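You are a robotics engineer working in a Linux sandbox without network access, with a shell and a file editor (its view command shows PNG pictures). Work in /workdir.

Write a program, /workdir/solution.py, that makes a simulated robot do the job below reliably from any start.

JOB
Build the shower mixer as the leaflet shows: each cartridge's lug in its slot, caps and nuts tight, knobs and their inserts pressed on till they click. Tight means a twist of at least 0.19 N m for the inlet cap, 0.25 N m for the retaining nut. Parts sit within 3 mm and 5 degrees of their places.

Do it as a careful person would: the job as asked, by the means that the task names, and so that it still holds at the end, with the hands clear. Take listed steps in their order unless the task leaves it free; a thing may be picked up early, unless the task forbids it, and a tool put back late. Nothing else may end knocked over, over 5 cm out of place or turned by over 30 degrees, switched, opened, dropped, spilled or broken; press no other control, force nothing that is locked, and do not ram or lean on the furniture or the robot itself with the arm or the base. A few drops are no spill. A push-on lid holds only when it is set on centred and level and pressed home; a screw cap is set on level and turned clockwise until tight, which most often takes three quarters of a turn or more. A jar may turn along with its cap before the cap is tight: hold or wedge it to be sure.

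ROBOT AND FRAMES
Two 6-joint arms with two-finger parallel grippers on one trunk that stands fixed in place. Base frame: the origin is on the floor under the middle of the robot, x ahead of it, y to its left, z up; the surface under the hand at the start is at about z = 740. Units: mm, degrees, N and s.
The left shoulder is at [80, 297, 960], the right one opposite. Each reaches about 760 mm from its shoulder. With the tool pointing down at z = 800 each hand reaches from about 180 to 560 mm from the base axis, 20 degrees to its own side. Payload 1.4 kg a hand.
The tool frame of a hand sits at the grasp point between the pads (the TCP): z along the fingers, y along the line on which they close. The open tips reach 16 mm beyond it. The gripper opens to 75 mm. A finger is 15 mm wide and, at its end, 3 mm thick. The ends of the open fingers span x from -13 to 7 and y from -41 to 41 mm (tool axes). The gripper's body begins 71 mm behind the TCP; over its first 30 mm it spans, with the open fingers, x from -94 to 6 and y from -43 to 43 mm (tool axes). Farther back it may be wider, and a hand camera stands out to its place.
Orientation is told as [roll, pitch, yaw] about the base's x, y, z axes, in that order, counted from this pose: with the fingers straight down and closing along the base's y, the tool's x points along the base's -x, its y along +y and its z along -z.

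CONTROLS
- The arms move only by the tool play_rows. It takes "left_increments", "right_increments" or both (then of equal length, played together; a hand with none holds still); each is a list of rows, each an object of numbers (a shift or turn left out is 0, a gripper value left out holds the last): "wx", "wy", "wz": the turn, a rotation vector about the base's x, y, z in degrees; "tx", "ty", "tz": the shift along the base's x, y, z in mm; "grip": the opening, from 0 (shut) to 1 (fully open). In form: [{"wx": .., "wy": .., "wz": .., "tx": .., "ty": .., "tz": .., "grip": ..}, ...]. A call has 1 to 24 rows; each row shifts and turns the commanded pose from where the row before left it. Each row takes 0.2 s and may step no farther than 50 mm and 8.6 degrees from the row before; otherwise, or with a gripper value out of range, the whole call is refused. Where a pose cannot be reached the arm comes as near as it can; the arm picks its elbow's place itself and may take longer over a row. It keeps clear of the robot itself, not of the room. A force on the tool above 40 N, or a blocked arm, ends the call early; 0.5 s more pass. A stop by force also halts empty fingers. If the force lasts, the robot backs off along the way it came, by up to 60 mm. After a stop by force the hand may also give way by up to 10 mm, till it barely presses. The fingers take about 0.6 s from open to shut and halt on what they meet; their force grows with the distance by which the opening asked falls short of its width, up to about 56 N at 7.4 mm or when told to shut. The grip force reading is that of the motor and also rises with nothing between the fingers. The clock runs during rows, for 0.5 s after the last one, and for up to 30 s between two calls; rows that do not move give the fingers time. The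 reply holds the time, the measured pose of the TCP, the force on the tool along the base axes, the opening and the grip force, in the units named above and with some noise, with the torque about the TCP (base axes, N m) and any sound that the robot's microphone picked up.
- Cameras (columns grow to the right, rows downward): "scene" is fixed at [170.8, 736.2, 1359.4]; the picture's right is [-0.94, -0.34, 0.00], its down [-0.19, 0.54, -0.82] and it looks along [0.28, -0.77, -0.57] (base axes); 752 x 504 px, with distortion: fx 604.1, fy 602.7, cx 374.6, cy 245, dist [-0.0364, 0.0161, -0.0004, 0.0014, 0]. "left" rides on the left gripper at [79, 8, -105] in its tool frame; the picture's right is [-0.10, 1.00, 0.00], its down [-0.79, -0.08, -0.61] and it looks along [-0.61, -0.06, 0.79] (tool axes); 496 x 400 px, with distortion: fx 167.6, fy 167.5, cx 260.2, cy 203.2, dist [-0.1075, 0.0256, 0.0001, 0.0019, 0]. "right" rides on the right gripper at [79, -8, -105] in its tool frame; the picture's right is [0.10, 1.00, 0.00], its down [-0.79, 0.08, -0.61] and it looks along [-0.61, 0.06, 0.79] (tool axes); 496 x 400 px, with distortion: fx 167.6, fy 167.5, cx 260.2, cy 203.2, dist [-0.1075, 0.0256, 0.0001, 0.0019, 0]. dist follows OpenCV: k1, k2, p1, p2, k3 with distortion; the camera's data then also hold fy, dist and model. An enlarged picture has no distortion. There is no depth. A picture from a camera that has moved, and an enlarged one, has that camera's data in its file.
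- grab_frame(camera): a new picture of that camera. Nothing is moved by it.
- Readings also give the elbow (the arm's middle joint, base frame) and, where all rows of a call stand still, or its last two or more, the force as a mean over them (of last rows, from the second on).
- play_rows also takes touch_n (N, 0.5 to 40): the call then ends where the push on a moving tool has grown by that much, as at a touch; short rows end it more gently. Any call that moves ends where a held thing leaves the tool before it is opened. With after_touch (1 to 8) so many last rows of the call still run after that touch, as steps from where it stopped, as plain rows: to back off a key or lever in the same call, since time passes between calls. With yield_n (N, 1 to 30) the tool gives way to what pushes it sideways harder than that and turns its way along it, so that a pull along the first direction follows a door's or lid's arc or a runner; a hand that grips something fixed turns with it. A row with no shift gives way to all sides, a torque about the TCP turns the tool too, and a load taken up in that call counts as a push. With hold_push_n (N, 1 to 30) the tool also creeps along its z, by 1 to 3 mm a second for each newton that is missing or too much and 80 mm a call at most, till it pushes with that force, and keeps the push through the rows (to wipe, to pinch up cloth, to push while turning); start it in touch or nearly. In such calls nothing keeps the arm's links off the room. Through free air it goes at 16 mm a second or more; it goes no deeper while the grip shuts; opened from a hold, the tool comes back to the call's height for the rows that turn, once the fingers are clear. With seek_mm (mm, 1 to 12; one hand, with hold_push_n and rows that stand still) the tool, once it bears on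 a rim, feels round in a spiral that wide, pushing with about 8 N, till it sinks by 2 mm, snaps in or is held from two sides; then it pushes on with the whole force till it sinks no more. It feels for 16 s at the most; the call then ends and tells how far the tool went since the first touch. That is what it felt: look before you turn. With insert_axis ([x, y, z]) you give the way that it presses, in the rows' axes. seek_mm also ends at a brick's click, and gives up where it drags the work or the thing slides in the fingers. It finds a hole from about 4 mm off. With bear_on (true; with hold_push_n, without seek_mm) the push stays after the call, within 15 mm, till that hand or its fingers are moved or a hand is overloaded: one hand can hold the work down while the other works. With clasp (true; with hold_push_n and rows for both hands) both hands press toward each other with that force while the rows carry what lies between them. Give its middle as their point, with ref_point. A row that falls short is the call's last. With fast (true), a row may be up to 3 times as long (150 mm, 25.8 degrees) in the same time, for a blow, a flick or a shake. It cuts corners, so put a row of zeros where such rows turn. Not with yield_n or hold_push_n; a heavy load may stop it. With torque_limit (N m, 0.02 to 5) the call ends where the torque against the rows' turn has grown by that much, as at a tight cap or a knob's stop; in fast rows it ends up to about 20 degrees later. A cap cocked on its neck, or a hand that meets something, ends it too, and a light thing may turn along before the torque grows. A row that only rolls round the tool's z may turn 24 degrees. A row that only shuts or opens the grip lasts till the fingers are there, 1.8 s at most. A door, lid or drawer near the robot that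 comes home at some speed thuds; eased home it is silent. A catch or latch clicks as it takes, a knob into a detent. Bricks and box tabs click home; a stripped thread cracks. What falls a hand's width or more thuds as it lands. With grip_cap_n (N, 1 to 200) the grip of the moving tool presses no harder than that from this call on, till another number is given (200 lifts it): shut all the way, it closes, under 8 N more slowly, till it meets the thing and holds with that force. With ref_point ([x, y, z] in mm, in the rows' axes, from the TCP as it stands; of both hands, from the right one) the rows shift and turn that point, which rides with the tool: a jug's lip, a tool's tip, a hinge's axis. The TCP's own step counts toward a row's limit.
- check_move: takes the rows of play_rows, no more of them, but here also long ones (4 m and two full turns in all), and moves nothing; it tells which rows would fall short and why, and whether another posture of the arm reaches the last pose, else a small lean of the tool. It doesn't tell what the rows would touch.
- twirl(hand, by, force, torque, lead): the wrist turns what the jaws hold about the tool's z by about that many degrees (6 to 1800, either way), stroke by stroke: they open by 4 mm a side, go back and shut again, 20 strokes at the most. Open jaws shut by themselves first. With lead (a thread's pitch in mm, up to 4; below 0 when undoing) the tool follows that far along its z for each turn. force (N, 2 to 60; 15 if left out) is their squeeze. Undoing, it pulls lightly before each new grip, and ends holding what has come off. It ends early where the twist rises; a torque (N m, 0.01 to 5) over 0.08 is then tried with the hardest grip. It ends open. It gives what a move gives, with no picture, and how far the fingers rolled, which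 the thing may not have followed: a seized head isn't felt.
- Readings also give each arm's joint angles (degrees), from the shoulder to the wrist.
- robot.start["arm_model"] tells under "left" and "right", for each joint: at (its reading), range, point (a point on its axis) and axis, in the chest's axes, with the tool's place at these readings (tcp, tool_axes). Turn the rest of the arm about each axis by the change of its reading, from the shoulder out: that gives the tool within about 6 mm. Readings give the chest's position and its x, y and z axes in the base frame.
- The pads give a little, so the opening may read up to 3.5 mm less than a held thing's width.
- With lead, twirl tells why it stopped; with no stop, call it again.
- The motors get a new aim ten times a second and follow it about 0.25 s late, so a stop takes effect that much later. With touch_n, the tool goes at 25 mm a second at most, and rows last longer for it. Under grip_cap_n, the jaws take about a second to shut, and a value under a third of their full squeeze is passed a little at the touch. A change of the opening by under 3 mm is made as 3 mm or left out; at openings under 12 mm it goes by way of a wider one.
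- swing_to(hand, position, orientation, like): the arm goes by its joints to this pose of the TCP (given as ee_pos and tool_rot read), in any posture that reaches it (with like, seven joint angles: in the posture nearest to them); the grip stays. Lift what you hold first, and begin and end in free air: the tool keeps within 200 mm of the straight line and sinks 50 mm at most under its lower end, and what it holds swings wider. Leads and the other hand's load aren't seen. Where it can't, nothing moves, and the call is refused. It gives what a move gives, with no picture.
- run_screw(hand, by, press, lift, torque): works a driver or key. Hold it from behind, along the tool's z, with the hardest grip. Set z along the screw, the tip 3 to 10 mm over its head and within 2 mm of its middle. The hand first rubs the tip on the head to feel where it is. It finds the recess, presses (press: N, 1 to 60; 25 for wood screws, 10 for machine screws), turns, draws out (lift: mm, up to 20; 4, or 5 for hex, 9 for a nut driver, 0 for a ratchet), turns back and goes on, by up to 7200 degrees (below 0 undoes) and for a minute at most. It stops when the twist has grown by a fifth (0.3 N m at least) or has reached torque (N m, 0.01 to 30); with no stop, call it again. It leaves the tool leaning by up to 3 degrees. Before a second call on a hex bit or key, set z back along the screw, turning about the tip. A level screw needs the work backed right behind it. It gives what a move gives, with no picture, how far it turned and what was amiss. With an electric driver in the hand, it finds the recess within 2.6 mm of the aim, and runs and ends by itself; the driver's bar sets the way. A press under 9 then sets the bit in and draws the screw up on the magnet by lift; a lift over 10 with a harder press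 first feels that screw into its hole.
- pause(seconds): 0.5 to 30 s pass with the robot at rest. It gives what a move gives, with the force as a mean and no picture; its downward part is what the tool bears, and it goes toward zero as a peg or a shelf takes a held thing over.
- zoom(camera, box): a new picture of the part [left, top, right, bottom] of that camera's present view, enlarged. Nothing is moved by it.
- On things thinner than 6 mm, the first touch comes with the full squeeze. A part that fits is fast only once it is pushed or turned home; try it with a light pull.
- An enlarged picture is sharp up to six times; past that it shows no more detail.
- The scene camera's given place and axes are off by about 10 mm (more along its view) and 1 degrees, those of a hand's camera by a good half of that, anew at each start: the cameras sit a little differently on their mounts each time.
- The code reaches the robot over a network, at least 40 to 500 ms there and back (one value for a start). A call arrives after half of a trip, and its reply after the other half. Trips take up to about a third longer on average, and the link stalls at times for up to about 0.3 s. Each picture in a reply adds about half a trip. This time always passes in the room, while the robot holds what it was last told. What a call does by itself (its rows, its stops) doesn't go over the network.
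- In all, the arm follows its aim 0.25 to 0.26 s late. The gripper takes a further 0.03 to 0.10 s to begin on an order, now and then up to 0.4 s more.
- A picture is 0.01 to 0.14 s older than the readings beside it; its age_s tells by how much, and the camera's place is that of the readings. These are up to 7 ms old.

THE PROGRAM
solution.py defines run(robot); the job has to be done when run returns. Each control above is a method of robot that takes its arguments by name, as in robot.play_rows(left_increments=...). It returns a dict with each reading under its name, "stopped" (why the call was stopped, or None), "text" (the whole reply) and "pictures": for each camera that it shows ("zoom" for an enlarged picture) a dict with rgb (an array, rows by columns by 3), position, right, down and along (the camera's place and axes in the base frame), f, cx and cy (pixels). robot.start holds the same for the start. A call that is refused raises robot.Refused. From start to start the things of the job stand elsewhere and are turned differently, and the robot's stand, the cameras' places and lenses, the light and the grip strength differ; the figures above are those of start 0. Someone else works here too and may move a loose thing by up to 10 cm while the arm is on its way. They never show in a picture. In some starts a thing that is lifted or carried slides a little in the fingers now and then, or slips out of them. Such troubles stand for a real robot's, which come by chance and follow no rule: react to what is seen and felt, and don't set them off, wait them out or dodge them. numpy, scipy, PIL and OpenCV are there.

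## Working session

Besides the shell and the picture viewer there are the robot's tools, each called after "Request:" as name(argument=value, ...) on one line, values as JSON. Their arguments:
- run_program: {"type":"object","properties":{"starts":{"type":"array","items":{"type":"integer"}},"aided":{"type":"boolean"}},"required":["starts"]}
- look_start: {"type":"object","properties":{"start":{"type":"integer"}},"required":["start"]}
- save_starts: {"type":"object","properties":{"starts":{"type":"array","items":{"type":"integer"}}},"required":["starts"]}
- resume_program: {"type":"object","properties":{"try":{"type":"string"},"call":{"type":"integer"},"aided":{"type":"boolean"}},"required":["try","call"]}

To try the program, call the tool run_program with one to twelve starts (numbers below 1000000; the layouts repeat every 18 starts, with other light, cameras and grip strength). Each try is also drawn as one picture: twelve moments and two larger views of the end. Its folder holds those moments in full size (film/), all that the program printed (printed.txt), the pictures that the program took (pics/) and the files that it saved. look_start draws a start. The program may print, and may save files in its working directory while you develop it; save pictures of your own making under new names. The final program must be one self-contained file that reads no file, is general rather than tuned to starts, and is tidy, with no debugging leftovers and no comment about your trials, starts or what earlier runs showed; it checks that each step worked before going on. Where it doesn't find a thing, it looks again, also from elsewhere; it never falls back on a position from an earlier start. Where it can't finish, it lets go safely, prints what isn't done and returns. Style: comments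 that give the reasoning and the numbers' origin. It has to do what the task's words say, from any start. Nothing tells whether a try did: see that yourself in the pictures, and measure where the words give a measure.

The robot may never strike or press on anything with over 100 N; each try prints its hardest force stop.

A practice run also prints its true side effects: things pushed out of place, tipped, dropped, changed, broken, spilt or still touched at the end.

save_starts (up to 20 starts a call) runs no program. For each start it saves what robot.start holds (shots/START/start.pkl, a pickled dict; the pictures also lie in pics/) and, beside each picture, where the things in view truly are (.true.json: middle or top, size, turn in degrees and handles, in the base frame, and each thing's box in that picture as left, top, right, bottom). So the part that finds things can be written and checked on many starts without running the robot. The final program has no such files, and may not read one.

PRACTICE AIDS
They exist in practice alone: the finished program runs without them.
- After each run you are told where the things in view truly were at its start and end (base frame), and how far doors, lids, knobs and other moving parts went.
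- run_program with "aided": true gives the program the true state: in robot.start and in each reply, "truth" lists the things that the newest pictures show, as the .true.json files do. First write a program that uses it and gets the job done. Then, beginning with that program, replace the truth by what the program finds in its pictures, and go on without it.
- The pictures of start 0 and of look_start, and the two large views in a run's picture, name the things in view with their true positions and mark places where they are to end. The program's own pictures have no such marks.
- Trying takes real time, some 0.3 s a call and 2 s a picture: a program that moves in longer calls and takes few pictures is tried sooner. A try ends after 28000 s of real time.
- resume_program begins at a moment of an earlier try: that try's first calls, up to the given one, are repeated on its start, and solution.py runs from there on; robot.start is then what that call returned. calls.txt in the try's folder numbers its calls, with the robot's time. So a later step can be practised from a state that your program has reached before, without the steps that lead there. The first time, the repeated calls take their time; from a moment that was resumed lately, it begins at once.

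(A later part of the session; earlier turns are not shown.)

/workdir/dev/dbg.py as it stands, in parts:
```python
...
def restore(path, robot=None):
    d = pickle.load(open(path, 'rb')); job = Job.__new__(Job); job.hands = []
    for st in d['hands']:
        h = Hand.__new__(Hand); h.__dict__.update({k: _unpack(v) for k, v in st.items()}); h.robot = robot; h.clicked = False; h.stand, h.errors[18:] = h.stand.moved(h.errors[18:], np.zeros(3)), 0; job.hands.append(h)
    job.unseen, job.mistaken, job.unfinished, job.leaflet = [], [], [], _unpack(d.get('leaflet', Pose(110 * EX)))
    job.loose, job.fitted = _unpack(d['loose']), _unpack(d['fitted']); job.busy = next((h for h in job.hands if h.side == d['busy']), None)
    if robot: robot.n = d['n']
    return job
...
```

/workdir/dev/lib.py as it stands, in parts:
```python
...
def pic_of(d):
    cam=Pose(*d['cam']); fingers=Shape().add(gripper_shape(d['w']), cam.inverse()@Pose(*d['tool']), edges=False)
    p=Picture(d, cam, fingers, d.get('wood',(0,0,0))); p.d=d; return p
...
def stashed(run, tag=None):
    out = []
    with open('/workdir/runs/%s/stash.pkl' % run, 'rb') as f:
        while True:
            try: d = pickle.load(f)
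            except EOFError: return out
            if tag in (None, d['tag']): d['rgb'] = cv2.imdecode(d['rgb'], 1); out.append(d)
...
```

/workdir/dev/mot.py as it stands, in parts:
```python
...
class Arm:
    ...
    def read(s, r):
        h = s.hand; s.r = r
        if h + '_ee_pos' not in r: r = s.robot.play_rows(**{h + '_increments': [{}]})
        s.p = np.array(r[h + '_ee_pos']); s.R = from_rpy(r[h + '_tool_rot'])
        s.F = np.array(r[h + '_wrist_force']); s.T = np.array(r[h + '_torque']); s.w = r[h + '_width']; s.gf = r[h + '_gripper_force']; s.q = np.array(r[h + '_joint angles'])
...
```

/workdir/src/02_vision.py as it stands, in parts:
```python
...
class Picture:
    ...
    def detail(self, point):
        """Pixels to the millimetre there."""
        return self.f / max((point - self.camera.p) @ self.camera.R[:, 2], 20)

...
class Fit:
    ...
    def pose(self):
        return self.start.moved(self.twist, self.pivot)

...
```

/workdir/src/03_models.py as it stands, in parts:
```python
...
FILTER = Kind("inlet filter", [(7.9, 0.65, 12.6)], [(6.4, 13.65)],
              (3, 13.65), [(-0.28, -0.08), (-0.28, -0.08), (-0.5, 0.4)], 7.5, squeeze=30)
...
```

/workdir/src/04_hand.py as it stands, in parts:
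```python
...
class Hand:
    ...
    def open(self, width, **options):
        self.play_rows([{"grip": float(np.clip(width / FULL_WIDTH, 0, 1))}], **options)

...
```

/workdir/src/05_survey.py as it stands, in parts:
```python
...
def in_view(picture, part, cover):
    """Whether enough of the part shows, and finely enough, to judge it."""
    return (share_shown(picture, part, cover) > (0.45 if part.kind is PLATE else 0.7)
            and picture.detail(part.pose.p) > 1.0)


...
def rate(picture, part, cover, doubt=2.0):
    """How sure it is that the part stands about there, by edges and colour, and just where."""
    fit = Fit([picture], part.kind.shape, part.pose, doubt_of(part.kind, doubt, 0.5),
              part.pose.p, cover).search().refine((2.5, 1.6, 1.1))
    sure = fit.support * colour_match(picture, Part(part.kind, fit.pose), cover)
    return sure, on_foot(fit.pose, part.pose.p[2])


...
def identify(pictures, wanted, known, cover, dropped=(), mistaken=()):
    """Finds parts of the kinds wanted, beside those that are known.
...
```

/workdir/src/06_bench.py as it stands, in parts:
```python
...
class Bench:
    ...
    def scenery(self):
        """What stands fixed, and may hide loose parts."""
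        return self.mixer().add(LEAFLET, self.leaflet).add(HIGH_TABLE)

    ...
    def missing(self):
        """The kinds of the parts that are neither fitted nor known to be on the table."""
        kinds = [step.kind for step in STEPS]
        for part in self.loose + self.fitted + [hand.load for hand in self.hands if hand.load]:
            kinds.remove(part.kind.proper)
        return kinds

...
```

```bash
cd /workdir && cat src/07_skills.py
```

```text
# ---------------------------------------------------------------------------------------------
# Handling the parts.
# ---------------------------------------------------------------------------------------------

class Moved(Trouble):
    """A loose part is not where it was."""

    def __init__(self):
        super().__init__("a part was not where it had been seen")
        log('MOVED')  #D


class Step:
    """A part's place on the mixer, as heights of its foot on the axis at y.

    At `rim` it first meets its place, at `caught` it has surely gone in, at `seat` it is home.
    `host` is the kind of part that it goes on, where that can stand a little off the axis.
    """

    def __init__(self, kind, y, rim, caught, seat, host=None, twist=None):
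        self.kind, self.y, self.rim, self.caught, self.seat = kind, y, rim, caught, seat
        self.host, self.twist = host, twist

    def at(self, z):
        return np.array([0.0, self.y, z])


STEM_TOP = 106.3
# The leaflet's steps in its order. The heights follow from the parts' measures.
STEPS = [Step(VALVE, y, INLET_TOP, 53, 26) for y in (INLET_Y, -INLET_Y)]
STEPS += [Step(FILTER, y, INLET_TOP, 53, 41) for y in (INLET_Y, -INLET_Y)]
STEPS += [Step(CAP, y, INLET_TOP, 55, 49.3, twist=0.19) for y in (INLET_Y, -INLET_Y)]
STEPS += [Step(THERMOSTAT, SEAT_Y, SEAT_TOP, 62, 26.3), Step(DIVERTER, -SEAT_Y, SEAT_TOP, 62, 38)]
STEPS += [Step(NUT, y, SEAT_TOP, 63, 57.4, twist=0.25) for y in (SEAT_Y, -SEAT_Y)]
STEPS += [Step(RING, SEAT_Y, STEM_TOP, 103, 70.3, THERMOSTAT)]
STEPS += [Step(SLEEVE, y, 70.1, 67, 48.5) for y in (SEAT_Y, -SEAT_Y)]
STEPS += [Step(PLATE, 0, 90.2, 88.5, 74.3, SLEEVE),
          Step(HEAT_KNOB, SEAT_Y, STEM_TOP, 105, 91, THERMOSTAT),
          Step(FLOW_KNOB, -SEAT_Y, STEM_TOP, 105, 91, DIVERTER),
          Step(RED_INSERT, SEAT_Y, 122.6, 121, 116, HEAT_KNOB),
          Step(BLUE_INSERT, -SEAT_Y, 117, 115.4, 110.4, FLOW_KNOB)]

ROUGHLY = (2, 2, 2.5)   # the errors allowed on the way to a place: out, aside and in height
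# How far aside of where its place seems a part is aimed on each try. Pictures tell that to 0.4 mm.
AIMS = (0, 0, 0.8, -0.8, 1.6, -1.6)
# They tell its distance only to 1.2 mm, so it is set down twice that much short. The command
# goes on 5 mm below the touch, which on these soft joints presses with a few newtons.
SHORT, PRESS = 2.5, 5
# The path (outward, aside, down) that then drags it over its place: out, back with a weave and a
# growing push, and to the middle again. The tool trails it by about 4 mm.
SWEEP = [(out, 0, 0) for out in np.linspace(1.5, 9, 6)]
SWEEP += [(9 - 1.5 * k, 2.5 * np.sin(k * np.pi / 2), 0.8 * k) for k in range(1, 9)]
SWEEP += [(out, 0, 6.4) for out in (-1, 1, 3, 5)]
# A closing spiral, which works a part that has caught on one side on into its place.
WIGGLE = [(r * np.cos(k * np.pi / 2), r * np.sin(k * np.pi / 2), 0)
          for k, r in enumerate(np.linspace(3, 0, 10))]
HOVER = 6           # the gap at which a part is lined up with its place
PUSHES = (16, 22, 28, 33, 37)   # push fits take up to 25 N, the joints' friction up to 12 more
CLICKING = (HEAT_KNOB, FLOW_KNOB, RED_INSERT, BLUE_INSERT)
SLOT = 180          # the way that both slots face: toward the robot
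# The cartridges' lugs: their tops over the foot, their height, and one's corners from the axis.
LUG_TOP, LUG_HEIGHT = {THERMOSTAT: 37.0, DIVERTER: 25.5}, 6.3
LUG = corners_of((13, -2.5, 0), (16, 2.5, LUG_HEIGHT))
PITCH = 1.6         # of both threads: they sink 4.7 mm in three turns


class Fitter(Bench):
    """The skills with which a part is fetched, set on, pressed or turned."""

    # Taking hold and letting go.

    def zero_in(self, hand, part, doubt):
        """A close look at a loose part, which also tells the hand its height over the table.

        Where something hides the part from here, the hand goes by the things around it.
        """
        cover = self.obstacles([part])
        if part.kind is not PLATE and share_shown(hand.view_from(hand.tool), part, cover) < 0.6:
            around = part.pose.p + corners_of((-90, -70, 0), (20, 70, 60))
            picture = hand.look(around)
            fit = hand.sight(picture, cover, Pose(), around.mean(0), spread_of(0.7, 0.2))
            log(' see around', fit.support, fit.count, fit.twist)  #D
            snap(picture, [(cover, fit.pose)], 'around')  #D
            if fit.support > SURE:
                hand.learn(fit)
            return True
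        picture = hand.look(part.box(4 * doubt) if part.kind is not PLATE else
                            part.pose(corners_of((-40, -75, 0), (40, 75, 9))))
        fit = hand.sight(picture, part.kind.shape, part.pose, part.pose.p,
                         doubt_of(part.kind, doubt, 0.1), 3, cover)
        log(' see', part.kind.name, fit.support, fit.twist)  #D
        snap(picture, [(part.kind.shape, fit.pose)], 'see %.2f' % fit.support)  #D
        if fit.support < SURE:
            return False
        part.pose = on_foot(hand.learn(fit), part.pose.p[2])
        return True

    @staticmethod
    def grip_at(hand, kind, goal):
        """Steers to a pose and grips there. Tells whether such a part is between the fingers.

        As the fingers start, a joint that was about to slip may do so, and the hand jumps by up
        to 4 mm. The tips would then squeeze a small part out like a pip. So they close in stages.
        """
        for clearance in (11, 8, 5):
            hand.steer(goal)
            before = hand.tool.p
            hand.open(kind.width + clearance)
            log(' stage', clearance, hand.tool.p - before, goal.twist_to(hand.tool))  #D
            if np.linalg.norm(hand.tool.p - before) < 1:
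                break
        return hand.shut(kind)

    def pick(self, move):
        """Takes a loose part from the table, looking again at each stage of the way."""
        hand, part, kind = move.hand, move.part, move.part.kind
        turn = move.first - (0 if kind.round else yaw_of(part.pose))

        def grasp(gap=0.0):
            yaw = turn + (0 if kind.round else yaw_of(part.pose))
            return grasp_pose(part.pose.p + gap * EZ, kind.hold, yaw, move.lean, move.beyond)

        hand.open(kind.opening)
        view = self.vantage(hand, part, move.first)
        self.travel(hand, view)
        if not self.review(hand, part.pose.p):
            raise Moved()
        self.travel(hand, hand.within_reach(grasp(kind.height - kind.hold + 25)))
        found = self.zero_in(hand, part, 5)
        if found:
            hand.go(grasp(10))
            found = self.zero_in(hand, part, 2)
        if found:
            hand.steer(grasp(5), ROUGHLY)
            standing = part.pose if kind.tilt else upright(part.pose.p, yaw_of(grasp()))
            found = self.grip_at(hand, kind, grasp())
            log(' shut', hand.width, hand.reply[hand.side + '_gripper_force'])  #D
        self.loose.remove(part)
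        if not found:
            hand.open(kind.opening)
            self.travel(hand, view)
            self.review(hand, part.pose.p)
            raise Moved()
        hand.load, hand.taken = part, hand.tool.R
        hand.held = hand.first_held = hand.tool.inverse() @ standing
        hand.held.p[1] = 0      # the fingers centre it
        self.rise(hand, 35)
        self.check_hold(hand)

    def check_hold(self, hand, picture=None):
        """Measures anew how the part sits in the fingers, since it may have slid or swung."""
        kind = hand.load.kind
        if not -5 < hand.width - kind.width < 3:
            raise Trouble(f"the {kind.name} has slipped out of the fingers")
        picture = picture or hand.look(Part(kind, hand.load_pose).box(8))
        tool, pivot = hand.tool, hand.load_pose(kind.hold * EZ)
        turn = np.kron(np.eye(2), tool.R)

        def fit_from(swing, spread, tries):
            pose = hand.load_pose.moved(np.r_[0, 0, 0, swing * tool.R[:, 1]], pivot)
            return Fit([picture], kind.shape, pose, turn @ spread @ turn.T, pivot,
                       self.mixer()).search(tries).refine()

        # The pads let it move only in their plane. A change has to fit clearly better than none.
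        fit = fit_from(0, spread_of((1, 0.5, 1), 0.05), 1)
        first = fit.support  #D
        for swing in (0, -20, 20, -40, 40):
            if swing == 0 or fit.support < SURE + 0.1:
                other = fit_from(swing, spread_of((4, 0.6, 4), (2, 8, 2)), 5)
                if other.support > fit.support + (0.1 if swing else 0.04):
                    fit = other
        log(' hold', first, fit.support, turn.T @ hand.load_pose.twist_to(fit.pose), hand.width)  #D
        if fit.support != first: snap(picture, [(kind.shape, fit.pose)], 'SLID')  #D
        if fit.support > SURE - 0.1:
            hand.held = tool.inverse() @ fit.pose

    def let_go(self, hand, kind, top):
        """Opens, and rises till the fingertips are over the height `top`."""
        if hand.width < 5:      # shut tips may have sunk into a bore, where opening wedges them
            self.rise(hand, 16)
        hand.open(kind.opening)
        hand.load = None
        self.rise(hand, max(0, top + 28 - hand.tool.p[2]))

    def put_down(self, hand, spot, axes):
        """Sets what is held on the table, with the tool's axes as given."""
        part = hand.load

        def over(gap):
            return resting_pose(hand.held(part.kind.hull), spot + gap * EZ, axes)

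        self.travel(hand, over(25))
        self.check_hold(hand)
        if hand.swung > 8:
            spot, axes = self.plan_levelling(hand, spot, axes)
            log(' LEVEL', hand.swung, spot)  #D
            self.travel(hand, over(25))
        hand.steer(over(14), ROUGHLY)
        hand.slide(over(-2), step=2.5, rest=1)
        pose = hand.load_pose
        log(' put', pose(part.kind.hull)[:, 2].min(), tilt_of(pose), hand.force)  #D
        self.let_go(hand, part.kind, pose(part.kind.hull)[:, 2].max())
        if tilt_of(pose) < 20:
            part.pose = on_foot(pose)
            self.loose.append(part)
        else:       # it was tipped, and has come to rest in its own way
            self.travel(hand, self.vantage(hand, Part(part.kind, Pose(spot)), hand.heading(spot)))
            self.review(hand, spot)

    def shift(self, move, spot):
        log('SHIFT', move.part.kind.name, move.part.kind.tilt, move.part.pose.p, move.hand.side, move.lean, move.turn, move.first, move.last, move.strain, spot, 'beyond', move.beyond)  #D
        self.pick(move)
        self.put_down(move.hand, spot, tool_axes(move.last, move.lean + move.turn))

    def fetch(self, step):
        """Gets a part for this step into a hand that can put it on. Gives the move.

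        Where no one hand reaches both ends, or only awkwardly, the part is set down between the
        arms first. Where another part stands in the way of the hand, that is moved.
        """
        goal = Pose(step.at(step.rim))
        for _ in range(16):
            if step.kind in self.missing():     # even with a twin at hand: it may be in the way
                self.look_for(step.kind)
            parts = [part for part in self.loose if part.kind.proper is step.kind]
            # Of two alike, the one further to that side is taken.
            part = max(parts, key=lambda part: part.pose.p[1] * np.sign(step.y))
            with suppress(Moved):
                if part.kind.tilt:
                    self.set_upright(part)
                    continue
                move = self.plan_move(part, goal)
                # Leaning far ahead, the camera is too low to see into the place.
                direct = move.strain + 10 * (move.lean > 44)
                first_move, spot, strain = self.plan_shift(part, goal) if direct > 8 else NO_SHIFT
                if strain + 4 < direct:
                    self.shift(first_move, spot)
                elif direct < np.inf:
                    log('PICK', part.kind.name, part.pose.p, move.hand.side, move.lean, move.first, move.last, move.strain)  #D
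                    self.pick(move)
                    return move
                else:
                    self.clear_way(part)
        raise Hopeless(f"the {step.kind.name} could not be picked up")

    def set_upright(self, part):
        move, spot = self.plan_righting(part)
        if move.strain < np.inf:
            self.shift(move, spot)
        else:
            self.clear_way(part)

    def clear_way(self, part):
        """Moves aside a neighbour that keeps the hands from a part.

        If none can be, the part may have been mistaken, and it is looked for anew.
        """
        log('CLEAR', part.kind.name, part.pose.p)  #D
        others = [other for other in self.loose if other is not part and not other.kind.tilt
                  and np.linalg.norm(other.pose.p - part.pose.p) < 160]
        others.sort(key=lambda other: (self.plan_move(part, part.pose, [other]).strain == np.inf,
                                       np.linalg.norm(other.pose.p - part.pose.p)))
        for other in others:
            move, spot, strain = self.plan_shift(other, away=part.pose.p)
            if strain < np.inf:
                return self.shift(move, spot)
        self.loose.remove(part)
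        self.mistaken.append(part)

    def clear_behind(self):
        """Brings forward what stands behind the body, before the growing mixer walls it in."""
        for part in list(self.loose):
            x, y, _ = part.pose.p
            behind = x > 40 and abs(y) < 175
            if behind and part in self.loose and part.kind is not THERMOSTAT and not part.kind.tilt:
                move, spot, strain = self.plan_shift(part)
                try:
                    if strain < np.inf:
                        self.shift(move, spot)
                except Trouble:     # it is looked for again when its turn comes
                    self.recover()

    def take_hold(self, hand, part, yaw, lean):
        """Grips a part that is on the mixer."""
        kind = part.kind
        hand.open(kind.opening)
        hand.held = grasp_pose(np.zeros(3), kind.hold, 0, lean).inverse()
        self.travel(hand, hand.carrying(part.pose.p + 18 * EZ, yaw))
        self.fix_beside(hand, part)
        hand.steer(hand.carrying(part.pose.p + 6 * EZ, yaw), ROUGHLY)
        if not self.grip_at(hand, kind, hand.carrying(part.pose.p, yaw)):
            raise Trouble(f"the {kind.name} is not between the fingers")

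    # Setting a part on its place.

    @staticmethod
    def surroundings(foot, kind):
        """What a picture has to hold: the part, and enough of the mixer to place the camera."""
        half, middle = (115, 0) if kind is PLATE else (48, foot[1] - 12 * np.sign(foot[1]))
        return corners_of((-30, middle - half, max(foot[2] - 55, 15)),
                          (25, middle + half, foot[2] + min(kind.height, 40)))

    def fix_beside(self, hand, part):
        """Corrects the hand by a look at the mixer round a part, whose own edges are left out."""
        cover = shape_of([part], edges=False)
        return self.fix(hand, self.surroundings(part.pose.p, part.kind), cover)

    @staticmethod
    def check_swing(hand):
        """The hand has room to lean about ten degrees otherwise than was planned."""
        if hand.swung > 10:
            raise Trouble(f"the {hand.load.kind.name} has swung round in the fingers")

    def look_at_place(self, hand):
        """One picture tells both where the mixer is and how the part sits in the fingers."""
        part = Part(hand.load.kind, hand.load_pose)
        picture = self.fix_beside(hand, part)
        self.check_hold(hand, picture)
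        self.check_swing(hand)
        snap(picture, [(self.mixer(), Pose()), (part.kind.shape, hand.load_pose)], 'place')  #D
        return picture

    def line_up(self, hand, foot, yaw):
        """Holds the part just over a point, where the shoulder's arc will lower it onto it."""
        for look in range(4):
            arc = hand.rates(hand.held.p)[1]
            before = hand.load_pose.p
            goal = hand.carrying(foot + HOVER * arc / arc[2], yaw)
            hand.steer(goal, (1.2, 0.35, 2), hand.held.p, arc)
            # After more than a small correction, the joints' play may hide a new error.
            if look and np.linalg.norm(hand.load_pose.p - before) < 1:
                break
            self.look_at_place(hand)
            log(' hover', hand.load_pose.p - foot - arc / arc[2] * (hand.load_pose.p - foot)[2], hand.load_pose.p[2] - foot[2], tilt_of(hand.load_pose))  #D

    def centre_of(self, hand, step, picture):
        """The point on the table under the place's true middle. Stems lean and sleeves float.

        The picture counts only across its line of sight, and only within the hosts' 2 mm of play.
        """
        hosts = [part for part in self.fitted if part.kind is step.host]
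        others = [part for part in self.fitted if part not in hosts]
        cover, tops = shape_of([Part(step.kind, hand.load_pose)] + others), []
        for host in hosts:
            play = spread_of((0.6, 0.6, 0.3), (0.8, 0.8, 0.1))
            fit = Fit([picture], host.kind.shape, host.pose, play, host.pose.p, cover)
            fit.search().refine()
            top = host.pose(host.kind.height * EZ)
            across = unit(np.cross(top - picture.camera.p, EZ))
            shift = (fit.pose(host.kind.height * EZ) - top) @ across
            log(' host', fit.support, top, shift)  #D
            tops.append(top + shift * across if fit.support > SURE and abs(shift) < 2 else top)
        return np.mean(tops or [step.at(0)], axis=0) * (1, 1, 0)

    def set_on(self, hand, step, yaw):
        """Gets the part started in its place. Gives the point under its axis.

        A picture tells the part's direction from the camera far better than its distance. So the
        part is set down short of its place and dragged over it. Where it has not dropped in, it
        ends well beyond, which a picture does tell.
        """
        entry = STEM_TOP if step.kind in (NUT, SLEEVE, PLATE) else step.rim
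        self.check_swing(hand)
        self.travel(hand, hand.carrying(step.at(entry + 26), yaw))
        centre = self.centre_of(hand, step, self.look_at_place(hand))
        if step.kind is NUT:        # its hole clears the stem by under 4 mm
            self.line_up(hand, centre + entry * EZ, yaw)
            hand.slide(hand.carrying(centre + (step.rim + HOVER + 5) * EZ, yaw))
        inward = hand.inward(centre)
        across = np.cross(inward, EZ)
        for tries, aside in enumerate(AIMS):
            self.line_up(hand, centre + SHORT * inward + aside * across + step.rim * EZ, yaw)
            hand.sweep(hand.held.p, hand.load_pose.p[2] - step.rim + PRESS, SWEEP)
            frame = np.c_[-inward, np.cross(inward, EZ), EZ]  #D
            log(' swept', (hand.load_pose.p - centre) @ frame, hand.lag, truth(step))  #D
            eye = self.fix_beside(hand, Part(step.kind, hand.load_pose)).camera.p
            # Across the line of sight, a part that is in lies under 1.5 mm beyond and above the
            # point where it has caught; one that has slid over its place, about 5 mm.
            beyond = unit(np.cross(hand.load_pose.p - eye, across))
            miss = hand.load_pose.p - centre - step.caught * EZ
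            log(' SET', step.kind.name, aside, miss @ frame, 'beyond', miss @ beyond, hand.force, tilt_of(hand.load_pose), truth(step))  #D
            if miss @ beyond < 4.5:
                hand.sweep(hand.held.p, PRESS, WIGGLE)
                miss = hand.load_pose.p - centre - step.caught * EZ
                log(' WIG', miss @ frame, 'beyond', miss @ beyond, hand.force, tilt_of(hand.load_pose), peek(hand, step))  #D
                if miss @ beyond > 1 and step.kind in (VALVE, FILTER):
                    self.twist_in(hand, centre + (step.rim - 4) * EZ, yaw, min(3 + 3 * tries, 12))
                    miss = hand.load_pose.p - centre - step.caught * EZ
                    log(' TWIST', miss @ frame, 'beyond', miss @ beyond, hand.force, tilt_of(hand.load_pose), peek(hand, step))  #D
                if miss @ beyond < 1.5:
                    return centre
            self.rise(hand, HOVER + 6)
        raise Trouble(f"the {step.kind.name} would not go into its place")

    def twist_in(self, hand, foot, yaw, force):
        """Valve and filter fit so closely that they can bind right at the mouth. Turning helps."""
        turns = np.r_[0:30:3, 30:-1:-3] * self.free_way(hand, yaw)
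        hand.push([hand.carrying(foot, yaw + turn) for turn in turns], force, foot)

    def drop_in(self, hand, kind):
        """Lets a part fall down its bore. While it binds there, it is turned a little further."""
        foot = hand.load_pose.p + EZ
        way = self.free_way(hand, yaw_of(hand.tool))
        for turn in (2, 8, 8, 8, 8, 8, 8):
            self.swing(hand, foot, yaw_of(hand.tool) + way * turn, step=2, rest=1)
            hand.open(kind.width + 4)
            if not hand.shut(kind):
                log(' dropped', hand.width)  #D
                break
            log(' binds', hand.width)  #D

    def lower(self, hand, step, centre):
        """Takes a loosely fitting part as far down as the fingers can go with it."""
        hand.slide(hand.carrying(centre + (step.seat + 1) * EZ, yaw_of(hand.tool)), rest=1)
        log(' lowered', hand.load_pose.p, hand.force)  #D

    def press(self, hand, step, centre, depth, forces=PUSHES):
        """Pushes the part in the fingers ever harder till it clicks or is down to a depth."""
        yaw = yaw_of(hand.tool)
        for force in forces:
            z = hand.load_pose.p[2]
            heights = np.linspace(z, min(z, depth), max(4, int((z - depth) / 3)))
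            poses = [hand.carrying(centre + height * EZ, yaw) for height in heights]
            hand.push(poses, force, centre)
            log(' push', force, hand.load_pose.p - centre, hand.force, hand.clicked, hand.width, truth(step))  #D
            if hand.clicked if step.kind in CLICKING else hand.load_pose.p[2] < depth + 2.5:
                break

    def touch(self, point, over, gap=0.0):
        """Sets the fingertips, `gap` apart, on a point, slowly from `over` it. Gives the hand."""
        hand = self.nearer_hand(point)
        poses = [Pose(point - axes @ TIP_EDGES[0], axes)
                 for axes in (tool_axes(hand.heading(point), lean) for lean in range(25, 47, 3))]
        pose = next((pose for pose in poses if hand.reaches(hand.angles_for(pose), 38)), poses[-1])
        hand.open(gap, grip_cap_n=10)
        self.travel(hand, pose.shifted((over + 12) * EZ))
        self.fix(hand, self.surroundings(point, CAP))
        hand.steer(pose.shifted(over * EZ), (0.8, 0.8, 2))
        hand.slide(pose.shifted(-2 * EZ), step=2)
        return hand

    # Turning.

    @staticmethod
    def free_way(hand, yaw):
        """Which way round the wrist has more room to turn from this yaw: 1 or -1."""
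        return 1 if wrap(hand.heading(hand.tool.p) - yaw) > 0 else -1

    def swing(self, hand, foot, yaw, step=5.0, **options):
        """Turns the hand about the upright through a foot. Gives why it stopped."""
        start = yaw_of(hand.tool)
        yaws = np.linspace(start, yaw, int(abs(yaw - start) / step) + 2)
        return hand.follow([hand.carrying(foot, yaw) for yaw in yaws], **options)

    def regrip(self, hand, kind, foot, yaw):
        """Takes a new hold at another yaw. The turn alone can leave the hand 10 mm too high."""
        hand.open(kind.opening)
        self.swing(hand, foot, yaw, step=7.5)
        self.fix_beside(hand, Part(kind, Pose(foot)))
        if not self.grip_at(hand, kind, hand.carrying(foot, yaw)):
            raise Trouble(f"the {kind.name} is not between the fingers")

    def tighten(self, step, part):
        """Screws a cap or nut down stroke by stroke. Tells whether it is tight.

        A stop a little over the twist asked for tells that the thread has bottomed. It counts
        only when a new grip, with twice that twist, hardly turns it further; or, where the
        fingers slip at so much, when the lesser twist twice fails to.
        """
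        # It looks a millimetre higher than it is, and on a nut's corners the pads need another.
        part.pose = Pose(step.at(part.pose.p[2] - 2))
        hand, lean, first, last = self.plan_turning(part)
        log('TURN', hand.side, lean, first, last)  #D
        self.take_hold(hand, part, first, lean)
        z, turned, bottomed, balks, tight = part.pose.p[2], 0.0, False, 0, False
        while not tight and turned < 1800:
            before = yaw_of(hand.tool)
            stopped = self.swing(hand, step.at(z - 0.5), last, step=3 if bottomed else 4.5, rest=2,
                                 torque_limit=step.twist * (2.1 if bottomed else 1.25))
            stroke = before - yaw_of(hand.tool)
            log('  stroke', stroke, turned + stroke, hand.load_pose.p, hand.torque, stopped and stopped[:30])  #D
            balked = bool(stopped) and stroke < 30
            balks += balked
            tight = balked and (bottomed or balks > 1)
            turned, bottomed = turned + max(stroke, 20), bool(stopped)
            z = max(step.seat - 1, z - PITCH * stroke / 360)
            if not tight:
                self.regrip(hand, step.kind, step.at(z), first - 20 * bottomed)
        self.let_go(hand, step.kind, z + step.kind.height if step.kind is CAP else STEM_TOP)
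        return tight

    def find_lug(self, hand, step, z):
        """Looks at a cartridge in its bore. Gives its foot's height and where its lug points."""
        part = Part(step.kind, Pose(step.at(z)))
        picture = self.fix(hand, self.surroundings(part.pose.p + 15 * EZ, step.kind),
                           shape_of([part], edges=False))
        pose = Fit([picture], step.kind.shape, part.pose, spread_of((0.5, 0.5, 3), (1, 1, 0.1)),
                   step.at(SEAT_TOP), self.mixer()).search().refine().pose
        # Brass is up to 0.36 redder than the wood, the orange lug 0.5 or more.
        tints = picture.tints() - picture.wood
        orange = np.clip((tints[..., 0] - 0.3) / 0.15, 0, 1) * (tints[..., 1] > 0.25)
        lug = LUG + (LUG_TOP[step.kind] - LUG_HEIGHT) * EZ
        angles, shares = np.arange(-180, 180), []
        for angle in angles:
            corners = picture.pixels(pose(upright(np.zeros(3), angle)(lug)))
            outline = cv2.convexHull(np.int32(16 * corners))
            inside = cv2.fillConvexPoly(np.zeros(orange.shape, np.uint8), outline, 1, shift=4) > 0
            shares.append(orange[inside].sum() / (inside.sum() + 1))
        weights = np.maximum(np.array(shares) - max(shares) + 0.15, 0)
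        x, y = weights @ np.c_[np.cos(np.radians(angles)), np.sin(np.radians(angles))]
        if max(shares) < 0.25:      # it is behind the cartridge
            x, y, _ = pose.p - picture.camera.p
        snap(picture, [(step.kind.shape, pose)], 'lug')  #D
        stash(picture, hand, 'lug', step=STEPS.index(step), truth=truth(step))  #D
        log(' lug', np.degrees(np.arctan2(y, x)), max(shares), pose.p, hand.load_pose.p[2], truth(step))  #D
        return pose.p[2], np.degrees(np.arctan2(y, x))

    def seat_cartridge(self, step, part):
        """Turns a cartridge in its bore till the lug is over the slot, then pushes it home."""
        hand, lean, first, last = self.plan_turning(part)
        log('TURN', hand.side, lean, first, last)  #D
        z, forces, force = part.pose.p[2], iter(PUSHES[1:]), None
        part.pose = Pose(step.at(z))
        # The camera sees the lug best at yaw 0, and the arm pushes best straight ahead.
        best = np.clip(hand.heading(step.at(0)) / 2, last, first)
        self.take_hold(hand, part, best, lean)
        for _ in range(20):
            z, lug = self.find_lug(hand, step, z)
            turn, yaw = wrap(SLOT - lug), yaw_of(hand.tool)
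            if force and z < step.seat + 3.2:
                break
            if abs(turn) < 2 or z < step.seat + LUG_HEIGHT - 1.3:
                force, before = next(forces, None), hand.load_pose.p[2]
                if force is None:
                    break
                self.press(hand, step, step.at(0), step.seat, [force])
                z = max(step.seat, z + hand.load_pose.p[2] - before)
                continue
            z = max(z, step.seat + LUG_HEIGHT + 4)      # so as not to drag the lug over the rim
            if abs(yaw + turn - best) > 15 or not last <= yaw + turn <= first:
                yaw = np.clip(best - turn, last, first)
                self.regrip(hand, step.kind, step.at(z), yaw)
            self.swing(hand, step.at(z), np.clip(yaw + turn, last, first), step=4, rest=1)
        self.let_go(hand, step.kind, STEM_TOP + 10)
```

```bash
cd /workdir && cat tmp/t86.py; cat tmp/ck.py | head -60; cat dev/build.sh; sed -n 1,22p runs/083_start60/log.txt | cut -c1-120
```

```text
exec(open('/workdir/tmp/ck.py').read())
import multiprocessing as mp
log=lambda *a: None
def one(run):
    try: ds=stashed(run,'scan')[:14]; job=restore('runs/%s/ck0.pkl'%run)
    except Exception as e: return run+' none'
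    pics=[pic_of(d) for d in ds]; old=job.loose; job.loose=[]; job.unseen=job.missing(); job.take_stock(pics)
    same=lambda a,b: a.kind is b.kind and np.linalg.norm(a.pose.p-b.pose.p)<6
    return '%s n %d min %.2f new %s lost %s missing %s'%(run,len(job.loose),min(p.sure for p in job.loose),[(p.kind.name,round(float(p.sure),2),p.pose.p.round().tolist()) for p in job.loose if not any(same(p,o) for o in old)],[(p.kind.name,p.pose.p.round().tolist()) for p in old if not any(same(p,o) for o in job.loose)],[k.name for k in job.unseen])
runs=[os.path.basename(r) for r in sorted(glob.glob('runs/07[129]_*')+glob.glob('runs/069_*'))]
with mp.Pool(2) as P:
    for l in P.imap(one,runs): print(l,flush=True)
exec(open('/workdir/dev/lib.py').read())
import os
_src = open('/workdir/dev/dbg.py').read()
exec(_src[_src.index('def _unpack'):_src.index('def checkpoint')]); exec(_src[_src.index('def restore'):_src.index('_do = Job.do')])
#!/bin/bash
# dev build: build.sh [checkpoints...]; final build: build.sh final. EXP=name adds dev/exp_name.py
cd /workdir
if [ "$1" = final ]; then cat src/0*.py | grep -v '#D$' > solution.py
else cat src/0*.py dev/dbg.py > solution.py; [ -n "$EXP" ] && cat dev/exp_$EXP.py >> solution.py
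  r=""; for a in "$@"; do r="$r /workdir/$a"; done; echo "RESUME = '$r'" >> solution.py; fi
python3 -m py_compile solution.py && echo built
camera 0.75 [-0.31, -7.56, 3.86, 0.1, -0.06, -0.08]
body 2.29 [516.0, 84.0, 0.0] 0.72
 fix left 0.73 1148 [2.07, 4.69, -5.71, 0.28, 0.45, -0.2]
 fix left 0.71 1272 [1.51, 0.68, -1.57, 0.19, -0.04, -0.22]
 fix left 0.73 781 [-1.7, -0.95, 2.87, -0.25, 0.89, -0.24]
camera 0.76 [11.91, 0.19, -9.87, 0.75, -0.7, -0.08]
body 2.1 [510.59, 65.39, 0.0] 0.66
 fix right 0.68 1119 [-3.09, 0.33, -3.8, -0.69, 0.27, -0.19]
 fix right 0.66 1285 [-0.97, 5.07, -3.31, -0.04, 0.41, -0.4]
 fix right 0.66 1164 [-4.86, 0.54, -1.08, -0.23, 1.36, -0.05]
leaflet 36.92 [113.0, 60.0, 0.0] -0.0
found [('face plate', 0, 0.65, [-120.0, -1.0, 0.0]), ('thermostatic cartridge', 0, 0.75, [-66.0, 223.0, 0.0]), ('diverte
=== STEP 0 check valve call 49 time 58.5 cpu 23.51
PICK check valve [-260.3, 6.05, 0.0] left 30 -70.56 -13.43 1.1
 fix left 0.7 783 [-0.11, -6.37, 1.62, -0.41, -0.12, -0.64]
 see check valve 0.78 [-0.44, -8.88, 1.54, -0.5, -0.31, 0.0]
    [s1]
 see check valve 0.77 [-0.6, -0.27, 0.59, -0.16, -0.09, -0.03]
    [s2]
   steered 4 [0.17, 0.62, -2.27] 0.44
   steered 4 [1.08, -0.04, -0.33] 1.75
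 stage 11 [0.99, -0.31, 0.2] [0.11, -0.64, 0.76, 1.44, 0.47, -0.31]
```

```bash
cd /workdir && awk '/=== STEP 3/,/=== STEP 4/' runs/083_start60/log.txt | grep -v "^ fix\|steered\|hold\|stage" | cut -c1-130 | awk '{printf "%s | ", $0} NR%3==0{print ""}' | sed 's/  */ /g' | head -60
```

```text
=== STEP 3 inlet filter call 212 time 305.5 cpu 32.16 | PICK inlet filter [20.23, 231.02, 0.0] left 30 2.73 -33.42 0.82 | gone? inlet filter 0.02 [20.23, 231.02, 0.0] | 
 gone? inlet filter 0.02 [20.23, 231.02, 0.0] | see inlet filter 0.0 [-8.66, -14.32, -2.38, -0.25, 0.46, -0.11] | [s16] | 
 seen anew inlet filter 90 0.48 [-17.71, 235.49, 0.0] -89.07 | [s17] | MOVED | 
CLEAR inlet filter [-17.71, 235.49, 0.0] | SHIFT thermostatic cartridge 0 [-67.03, 223.35, 0.0] left 30 0 2.32 -47.76 0.02 [-120.0, -165.0, 0.0] beyond 0 | see thermostatic cartridge 0.73 [-2.31, 0.64, 1.15, 0.37, -0.54, -0.01] | 
 [s18] | see thermostatic cartridge 0.72 [-0.79, -0.4, 1.7, 0.24, 0.42, -0.02] | [s19] | 
 shut 9.0 59.7 | put 1.27 0.9 [-0.5, -0.3, 2.7] | SHIFT inlet filter 90 [-17.71, 235.49, 0.0] left 0 0 -89.07 -5.74 29.55 [-215.0, 270.0, 0.0] beyond 0 | 
 see inlet filter 0.06 [0.07, -3.43, 2.6, 0.16, -0.32, -2.64] | [s20] | seen anew inlet filter 90 0.46 [63.95, 102.74, 0.0] 60.17 | 
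 [s21] | MOVED | CLEAR inlet filter [63.95, 102.74, 0.0] | 
SHIFT diverter cartridge 0 [65.93, 122.99, 0.0] left 30 0 -9.19 -47.44 0.19 [-75.0, -210.0, 0.0] beyond 0 | see diverter cartridge 0.72 [-0.82, -1.78, 1.12, 0.28, -0.43, -0.03] | [s22] | 
 see diverter cartridge 0.7 [-0.53, 0.53, -0.08, 0.15, -0.44, -0.0] | [s23] | shut 9.0 59.8 | 
 put 0.76 1.29 [-0.1, -0.3, 3.5] | CLEAR inlet filter [63.95, 102.74, 0.0] | found [('inlet filter', 90, 0.6, [-179.0, 334.0, 0.0])] missing [] | 
SHIFT inlet filter 90 [-178.65, 334.28, 0.0] left 44 -70 -35.97 -84.67 6.0 [-125.0, 180.0, 0.0] beyond 0 | see inlet filter 0.2 [3.07, -4.68, 8.16, -0.71, -2.27, -5.41] | [s24] | 
MOVED | found [('inlet filter', 90, 0.56, [-183.0, 335.0, 0.0])] missing [] | SHIFT inlet filter 90 [-183.43, 335.09, 0.0] left 44 -70 -36.56 -84.63 6.11 [-125.0, 180.0, 0.0] beyond 0 | 
 see inlet filter 0.24 [5.86, -4.03, 8.94, 0.46, -1.65, -4.35] | [s25] | MOVED | 
found [('inlet filter', 90, 0.56, [-184.0, 335.0, 0.0])] missing [] | SHIFT inlet filter 90 [-184.31, 335.07, 0.0] left 44 -70 -36.82 -84.58 6.15 [-125.0, 180.0, 0.0] beyond 0 | see inlet filter 0.23 [4.39, -2.24, 10.03, 0.3, -2.04, -2.56] | 
 [s26] | MOVED | found [('inlet filter', 90, 0.56, [-184.0, 336.0, 0.0])] missing [] | 
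SHIFT inlet filter 90 [-183.99, 336.07, 0.0] left 44 -70 -38.45 -84.55 6.32 [-125.0, 180.0, 0.0] beyond 0 | see inlet filter 0.22 [5.7, -3.51, 9.26, 0.2, -1.9, -4.56] | [s27] | 
MOVED | found [('inlet filter', 90, 0.65, [-180.0, 337.0, 0.0])] missing [] | SHIFT inlet filter 90 [-180.04, 337.18, 0.0] left 15 0 -36.51 -5.48 29.08 [-215.0, 270.0, 0.0] beyond 0 | 
 see inlet filter 0.18 [14.62, 7.21, -4.19, 0.46, 1.15, 0.49] | [s28] | seen anew inlet filter 90 0.47 [-281.6, 302.26, 0.0] 9.99 | 
 [s29] | MOVED | SHIFT inlet filter 90 [-281.6, 302.26, 0.0] left -26 70 9.99 0.55 0.16 [-95.0, 210.0, 0.0] beyond 0 | 
 gone? inlet filter 0.21 [-281.6, 302.26, 0.0] | gone? inlet filter 0.2 [-281.6, 302.26, 0.0] | gone? inlet filter 0.23 [-281.6, 302.26, 0.0] | 
 gone? inlet filter 0.14 [-281.6, 302.26, 0.0] | gone? inlet filter 0.14 [-281.6, 302.26, 0.0] | gone? inlet filter 0.15 [-281.6, 302.26, 0.0] | 
 seen anew inlet filter 90 0.51 [-265.67, 328.4, 0.0] 88.34 | [s30] | MOVED | 
SHIFT inlet filter 90 [-265.67, 328.4, 0.0] left -26 70 88.34 0.53 0.89 [-95.0, 210.0, 0.0] beyond 0 | see inlet filter 0.46 [-18.74, 3.58, -1.78, 2.85, -0.12, 2.16] | [s31] | 
 see inlet filter 0.35 [-1.56, -0.34, -0.13, 1.97, -0.06, -0.53] | [s32] | seen anew inlet filter 90 0.66 [-122.35, 336.26, 0.0] 149.98 | 
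 [s33] | MOVED | SHIFT inlet filter 90 [-122.35, 336.26, 0.0] left 44 -70 -30.02 -84.55 4.81 [-125.0, 180.0, 0.0] beyond 0 | 
 see inlet filter 0.19 [14.35, 1.16, -15.42, -0.54, 2.91, 0.96] | [s34] | seen anew inlet filter 90 0.52 [-278.45, 326.04, 0.0] 0.1 | 
 [s35] | MOVED | SHIFT inlet filter 90 [-278.45, 326.04, 0.0] left -26 70 0.1 0.49 0.4 [-95.0, 210.0, 0.0] beyond 0 | 
 see inlet filter 0.34 [5.01, -13.51, -1.11, 0.54, -5.57, 0.05] | [s36] | seen anew inlet filter 90 0.35 [-252.55, 332.33, 0.0] 75.99 | 
 [s37] | MOVED | SHIFT inlet filter 90 [-252.55, 332.33, 0.0] left -26 70 75.99 0.51 0.6 [-95.0, 210.0, 0.0] beyond 0 | 
 see inlet filter 0.24 [5.77, -9.28, 0.71, 0.56, -0.18, 14.3] | [s38] | seen anew inlet filter 90 0.63 [-141.64, 335.72, 0.0] -31.81 | 
 [s39] | MOVED | SHIFT inlet filter 90 [-141.64, 335.72, 0.0] left 30 0 -31.81 -8.56 27.57 [-185.0, 165.0, 0.0] beyond 0 | 
 see inlet filter 0.25 [14.42, 7.05, 0.77, 0.12, -0.54, 6.9] | [s40] | seen anew inlet filter 90 0.57 [-279.75, 327.28, 0.0] 0.9 | 
 [s41] | MOVED | CRASH Traceback (most recent call last): | 
 File "solution.py", line 2539, in _guarded | try: _do(self, step) | ~~~^^^^^^^^^^^^ | 
 File "solution.py", line 2422, in do | fast, pushes = self.bring(step), 0 | ~~~~~~~~~~^^^^^^ | 
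 File "solution.py", line 2351, in bring | move = self.fetch(step) | File "solution.py", line 1953, in fetch | 
 raise Hopeless(f"the {step.kind.name} could not be picked up") | <run_path>.Hopeless: the inlet filter could not be picked up | | 
GIVE UP inlet filter T | === STEP 4 inlet cap call 530 time 806.6 cpu 179.7 | 
```

```bash
cd /workdir && cat dev/show.py | head -30; cat > tmp/t90.py <<'EOF'
exec(open('/workdir/tmp/ck.py').read())
log=lambda *a: None
run='083_start60'
ds=stashed(run,'scan')[:14]; job=restore('runs/%s/ck0.pkl'%run)
pics=[pic_of(d) for d in ds]; old=job.loose; job.loose=[]; job.unseen=job.missing()
found=identify(pics,[FILTER,FILTER],[p for p in old if p.kind is not FILTER],job.scenery())
for e,p,eye in sorted(identify.rated,key=lambda r:-r[0]):
    print(round(e,2),round(p.sure,2),p.pose.p.round(1),eye.round(),[(i,round(float(rate(v,p,job.scenery(),3)[0]),2),round(float(v.detail(p.pose.p)),2)) for i,v in enumerate(pics) if in_view(v,p,job.scenery())])
EOF
python3 tmp/t90.py; python3 dev/show.py 083_start60 17 21 24 29 33 37
```

```text
import sys, cv2, numpy as np
d = sys.argv[1]; ns = [int(a) for a in sys.argv[2:]]
ims = [cv2.imread('/workdir/runs/%s/s%03d.jpg' % (d, n)) for n in ns]
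ims = [i for i in ims if i is not None]
cols = min(len(ims), 4 if len(ims) > 9 else 3 if len(ims) != 4 else 2); h, w = ims[0].shape[:2]
s = min(1, 1200 / (cols * w)); w, h = int(w * s), int(h * s)
ims = [cv2.resize(i, (w, h), interpolation=cv2.INTER_AREA) for i in ims]
while len(ims) % cols: ims.append(np.zeros_like(ims[0]))
cv2.imwrite('/workdir/tmp/m.png', np.vstack([np.hstack(ims[i:i + cols]) for i in range(0, len(ims), cols)]))
2.85 0.69 [ 20.  229.8   0. ] [-307.  171.  276.] [(3, 0.56, 1.49), (4, 0.72, 1.72), (5, 0.72, 2.37)]
2.67 0.66 [  5.9 223.7   0. ] [-307.  171.  276.] [(3, 0.44, 1.53), (4, 0.72, 1.79), (5, 0.72, 2.47)]
2.62 0.66 [-236.8 -239.6    0. ] [-336. -194.  282.] [(8, 0.66, 1.83)]
```

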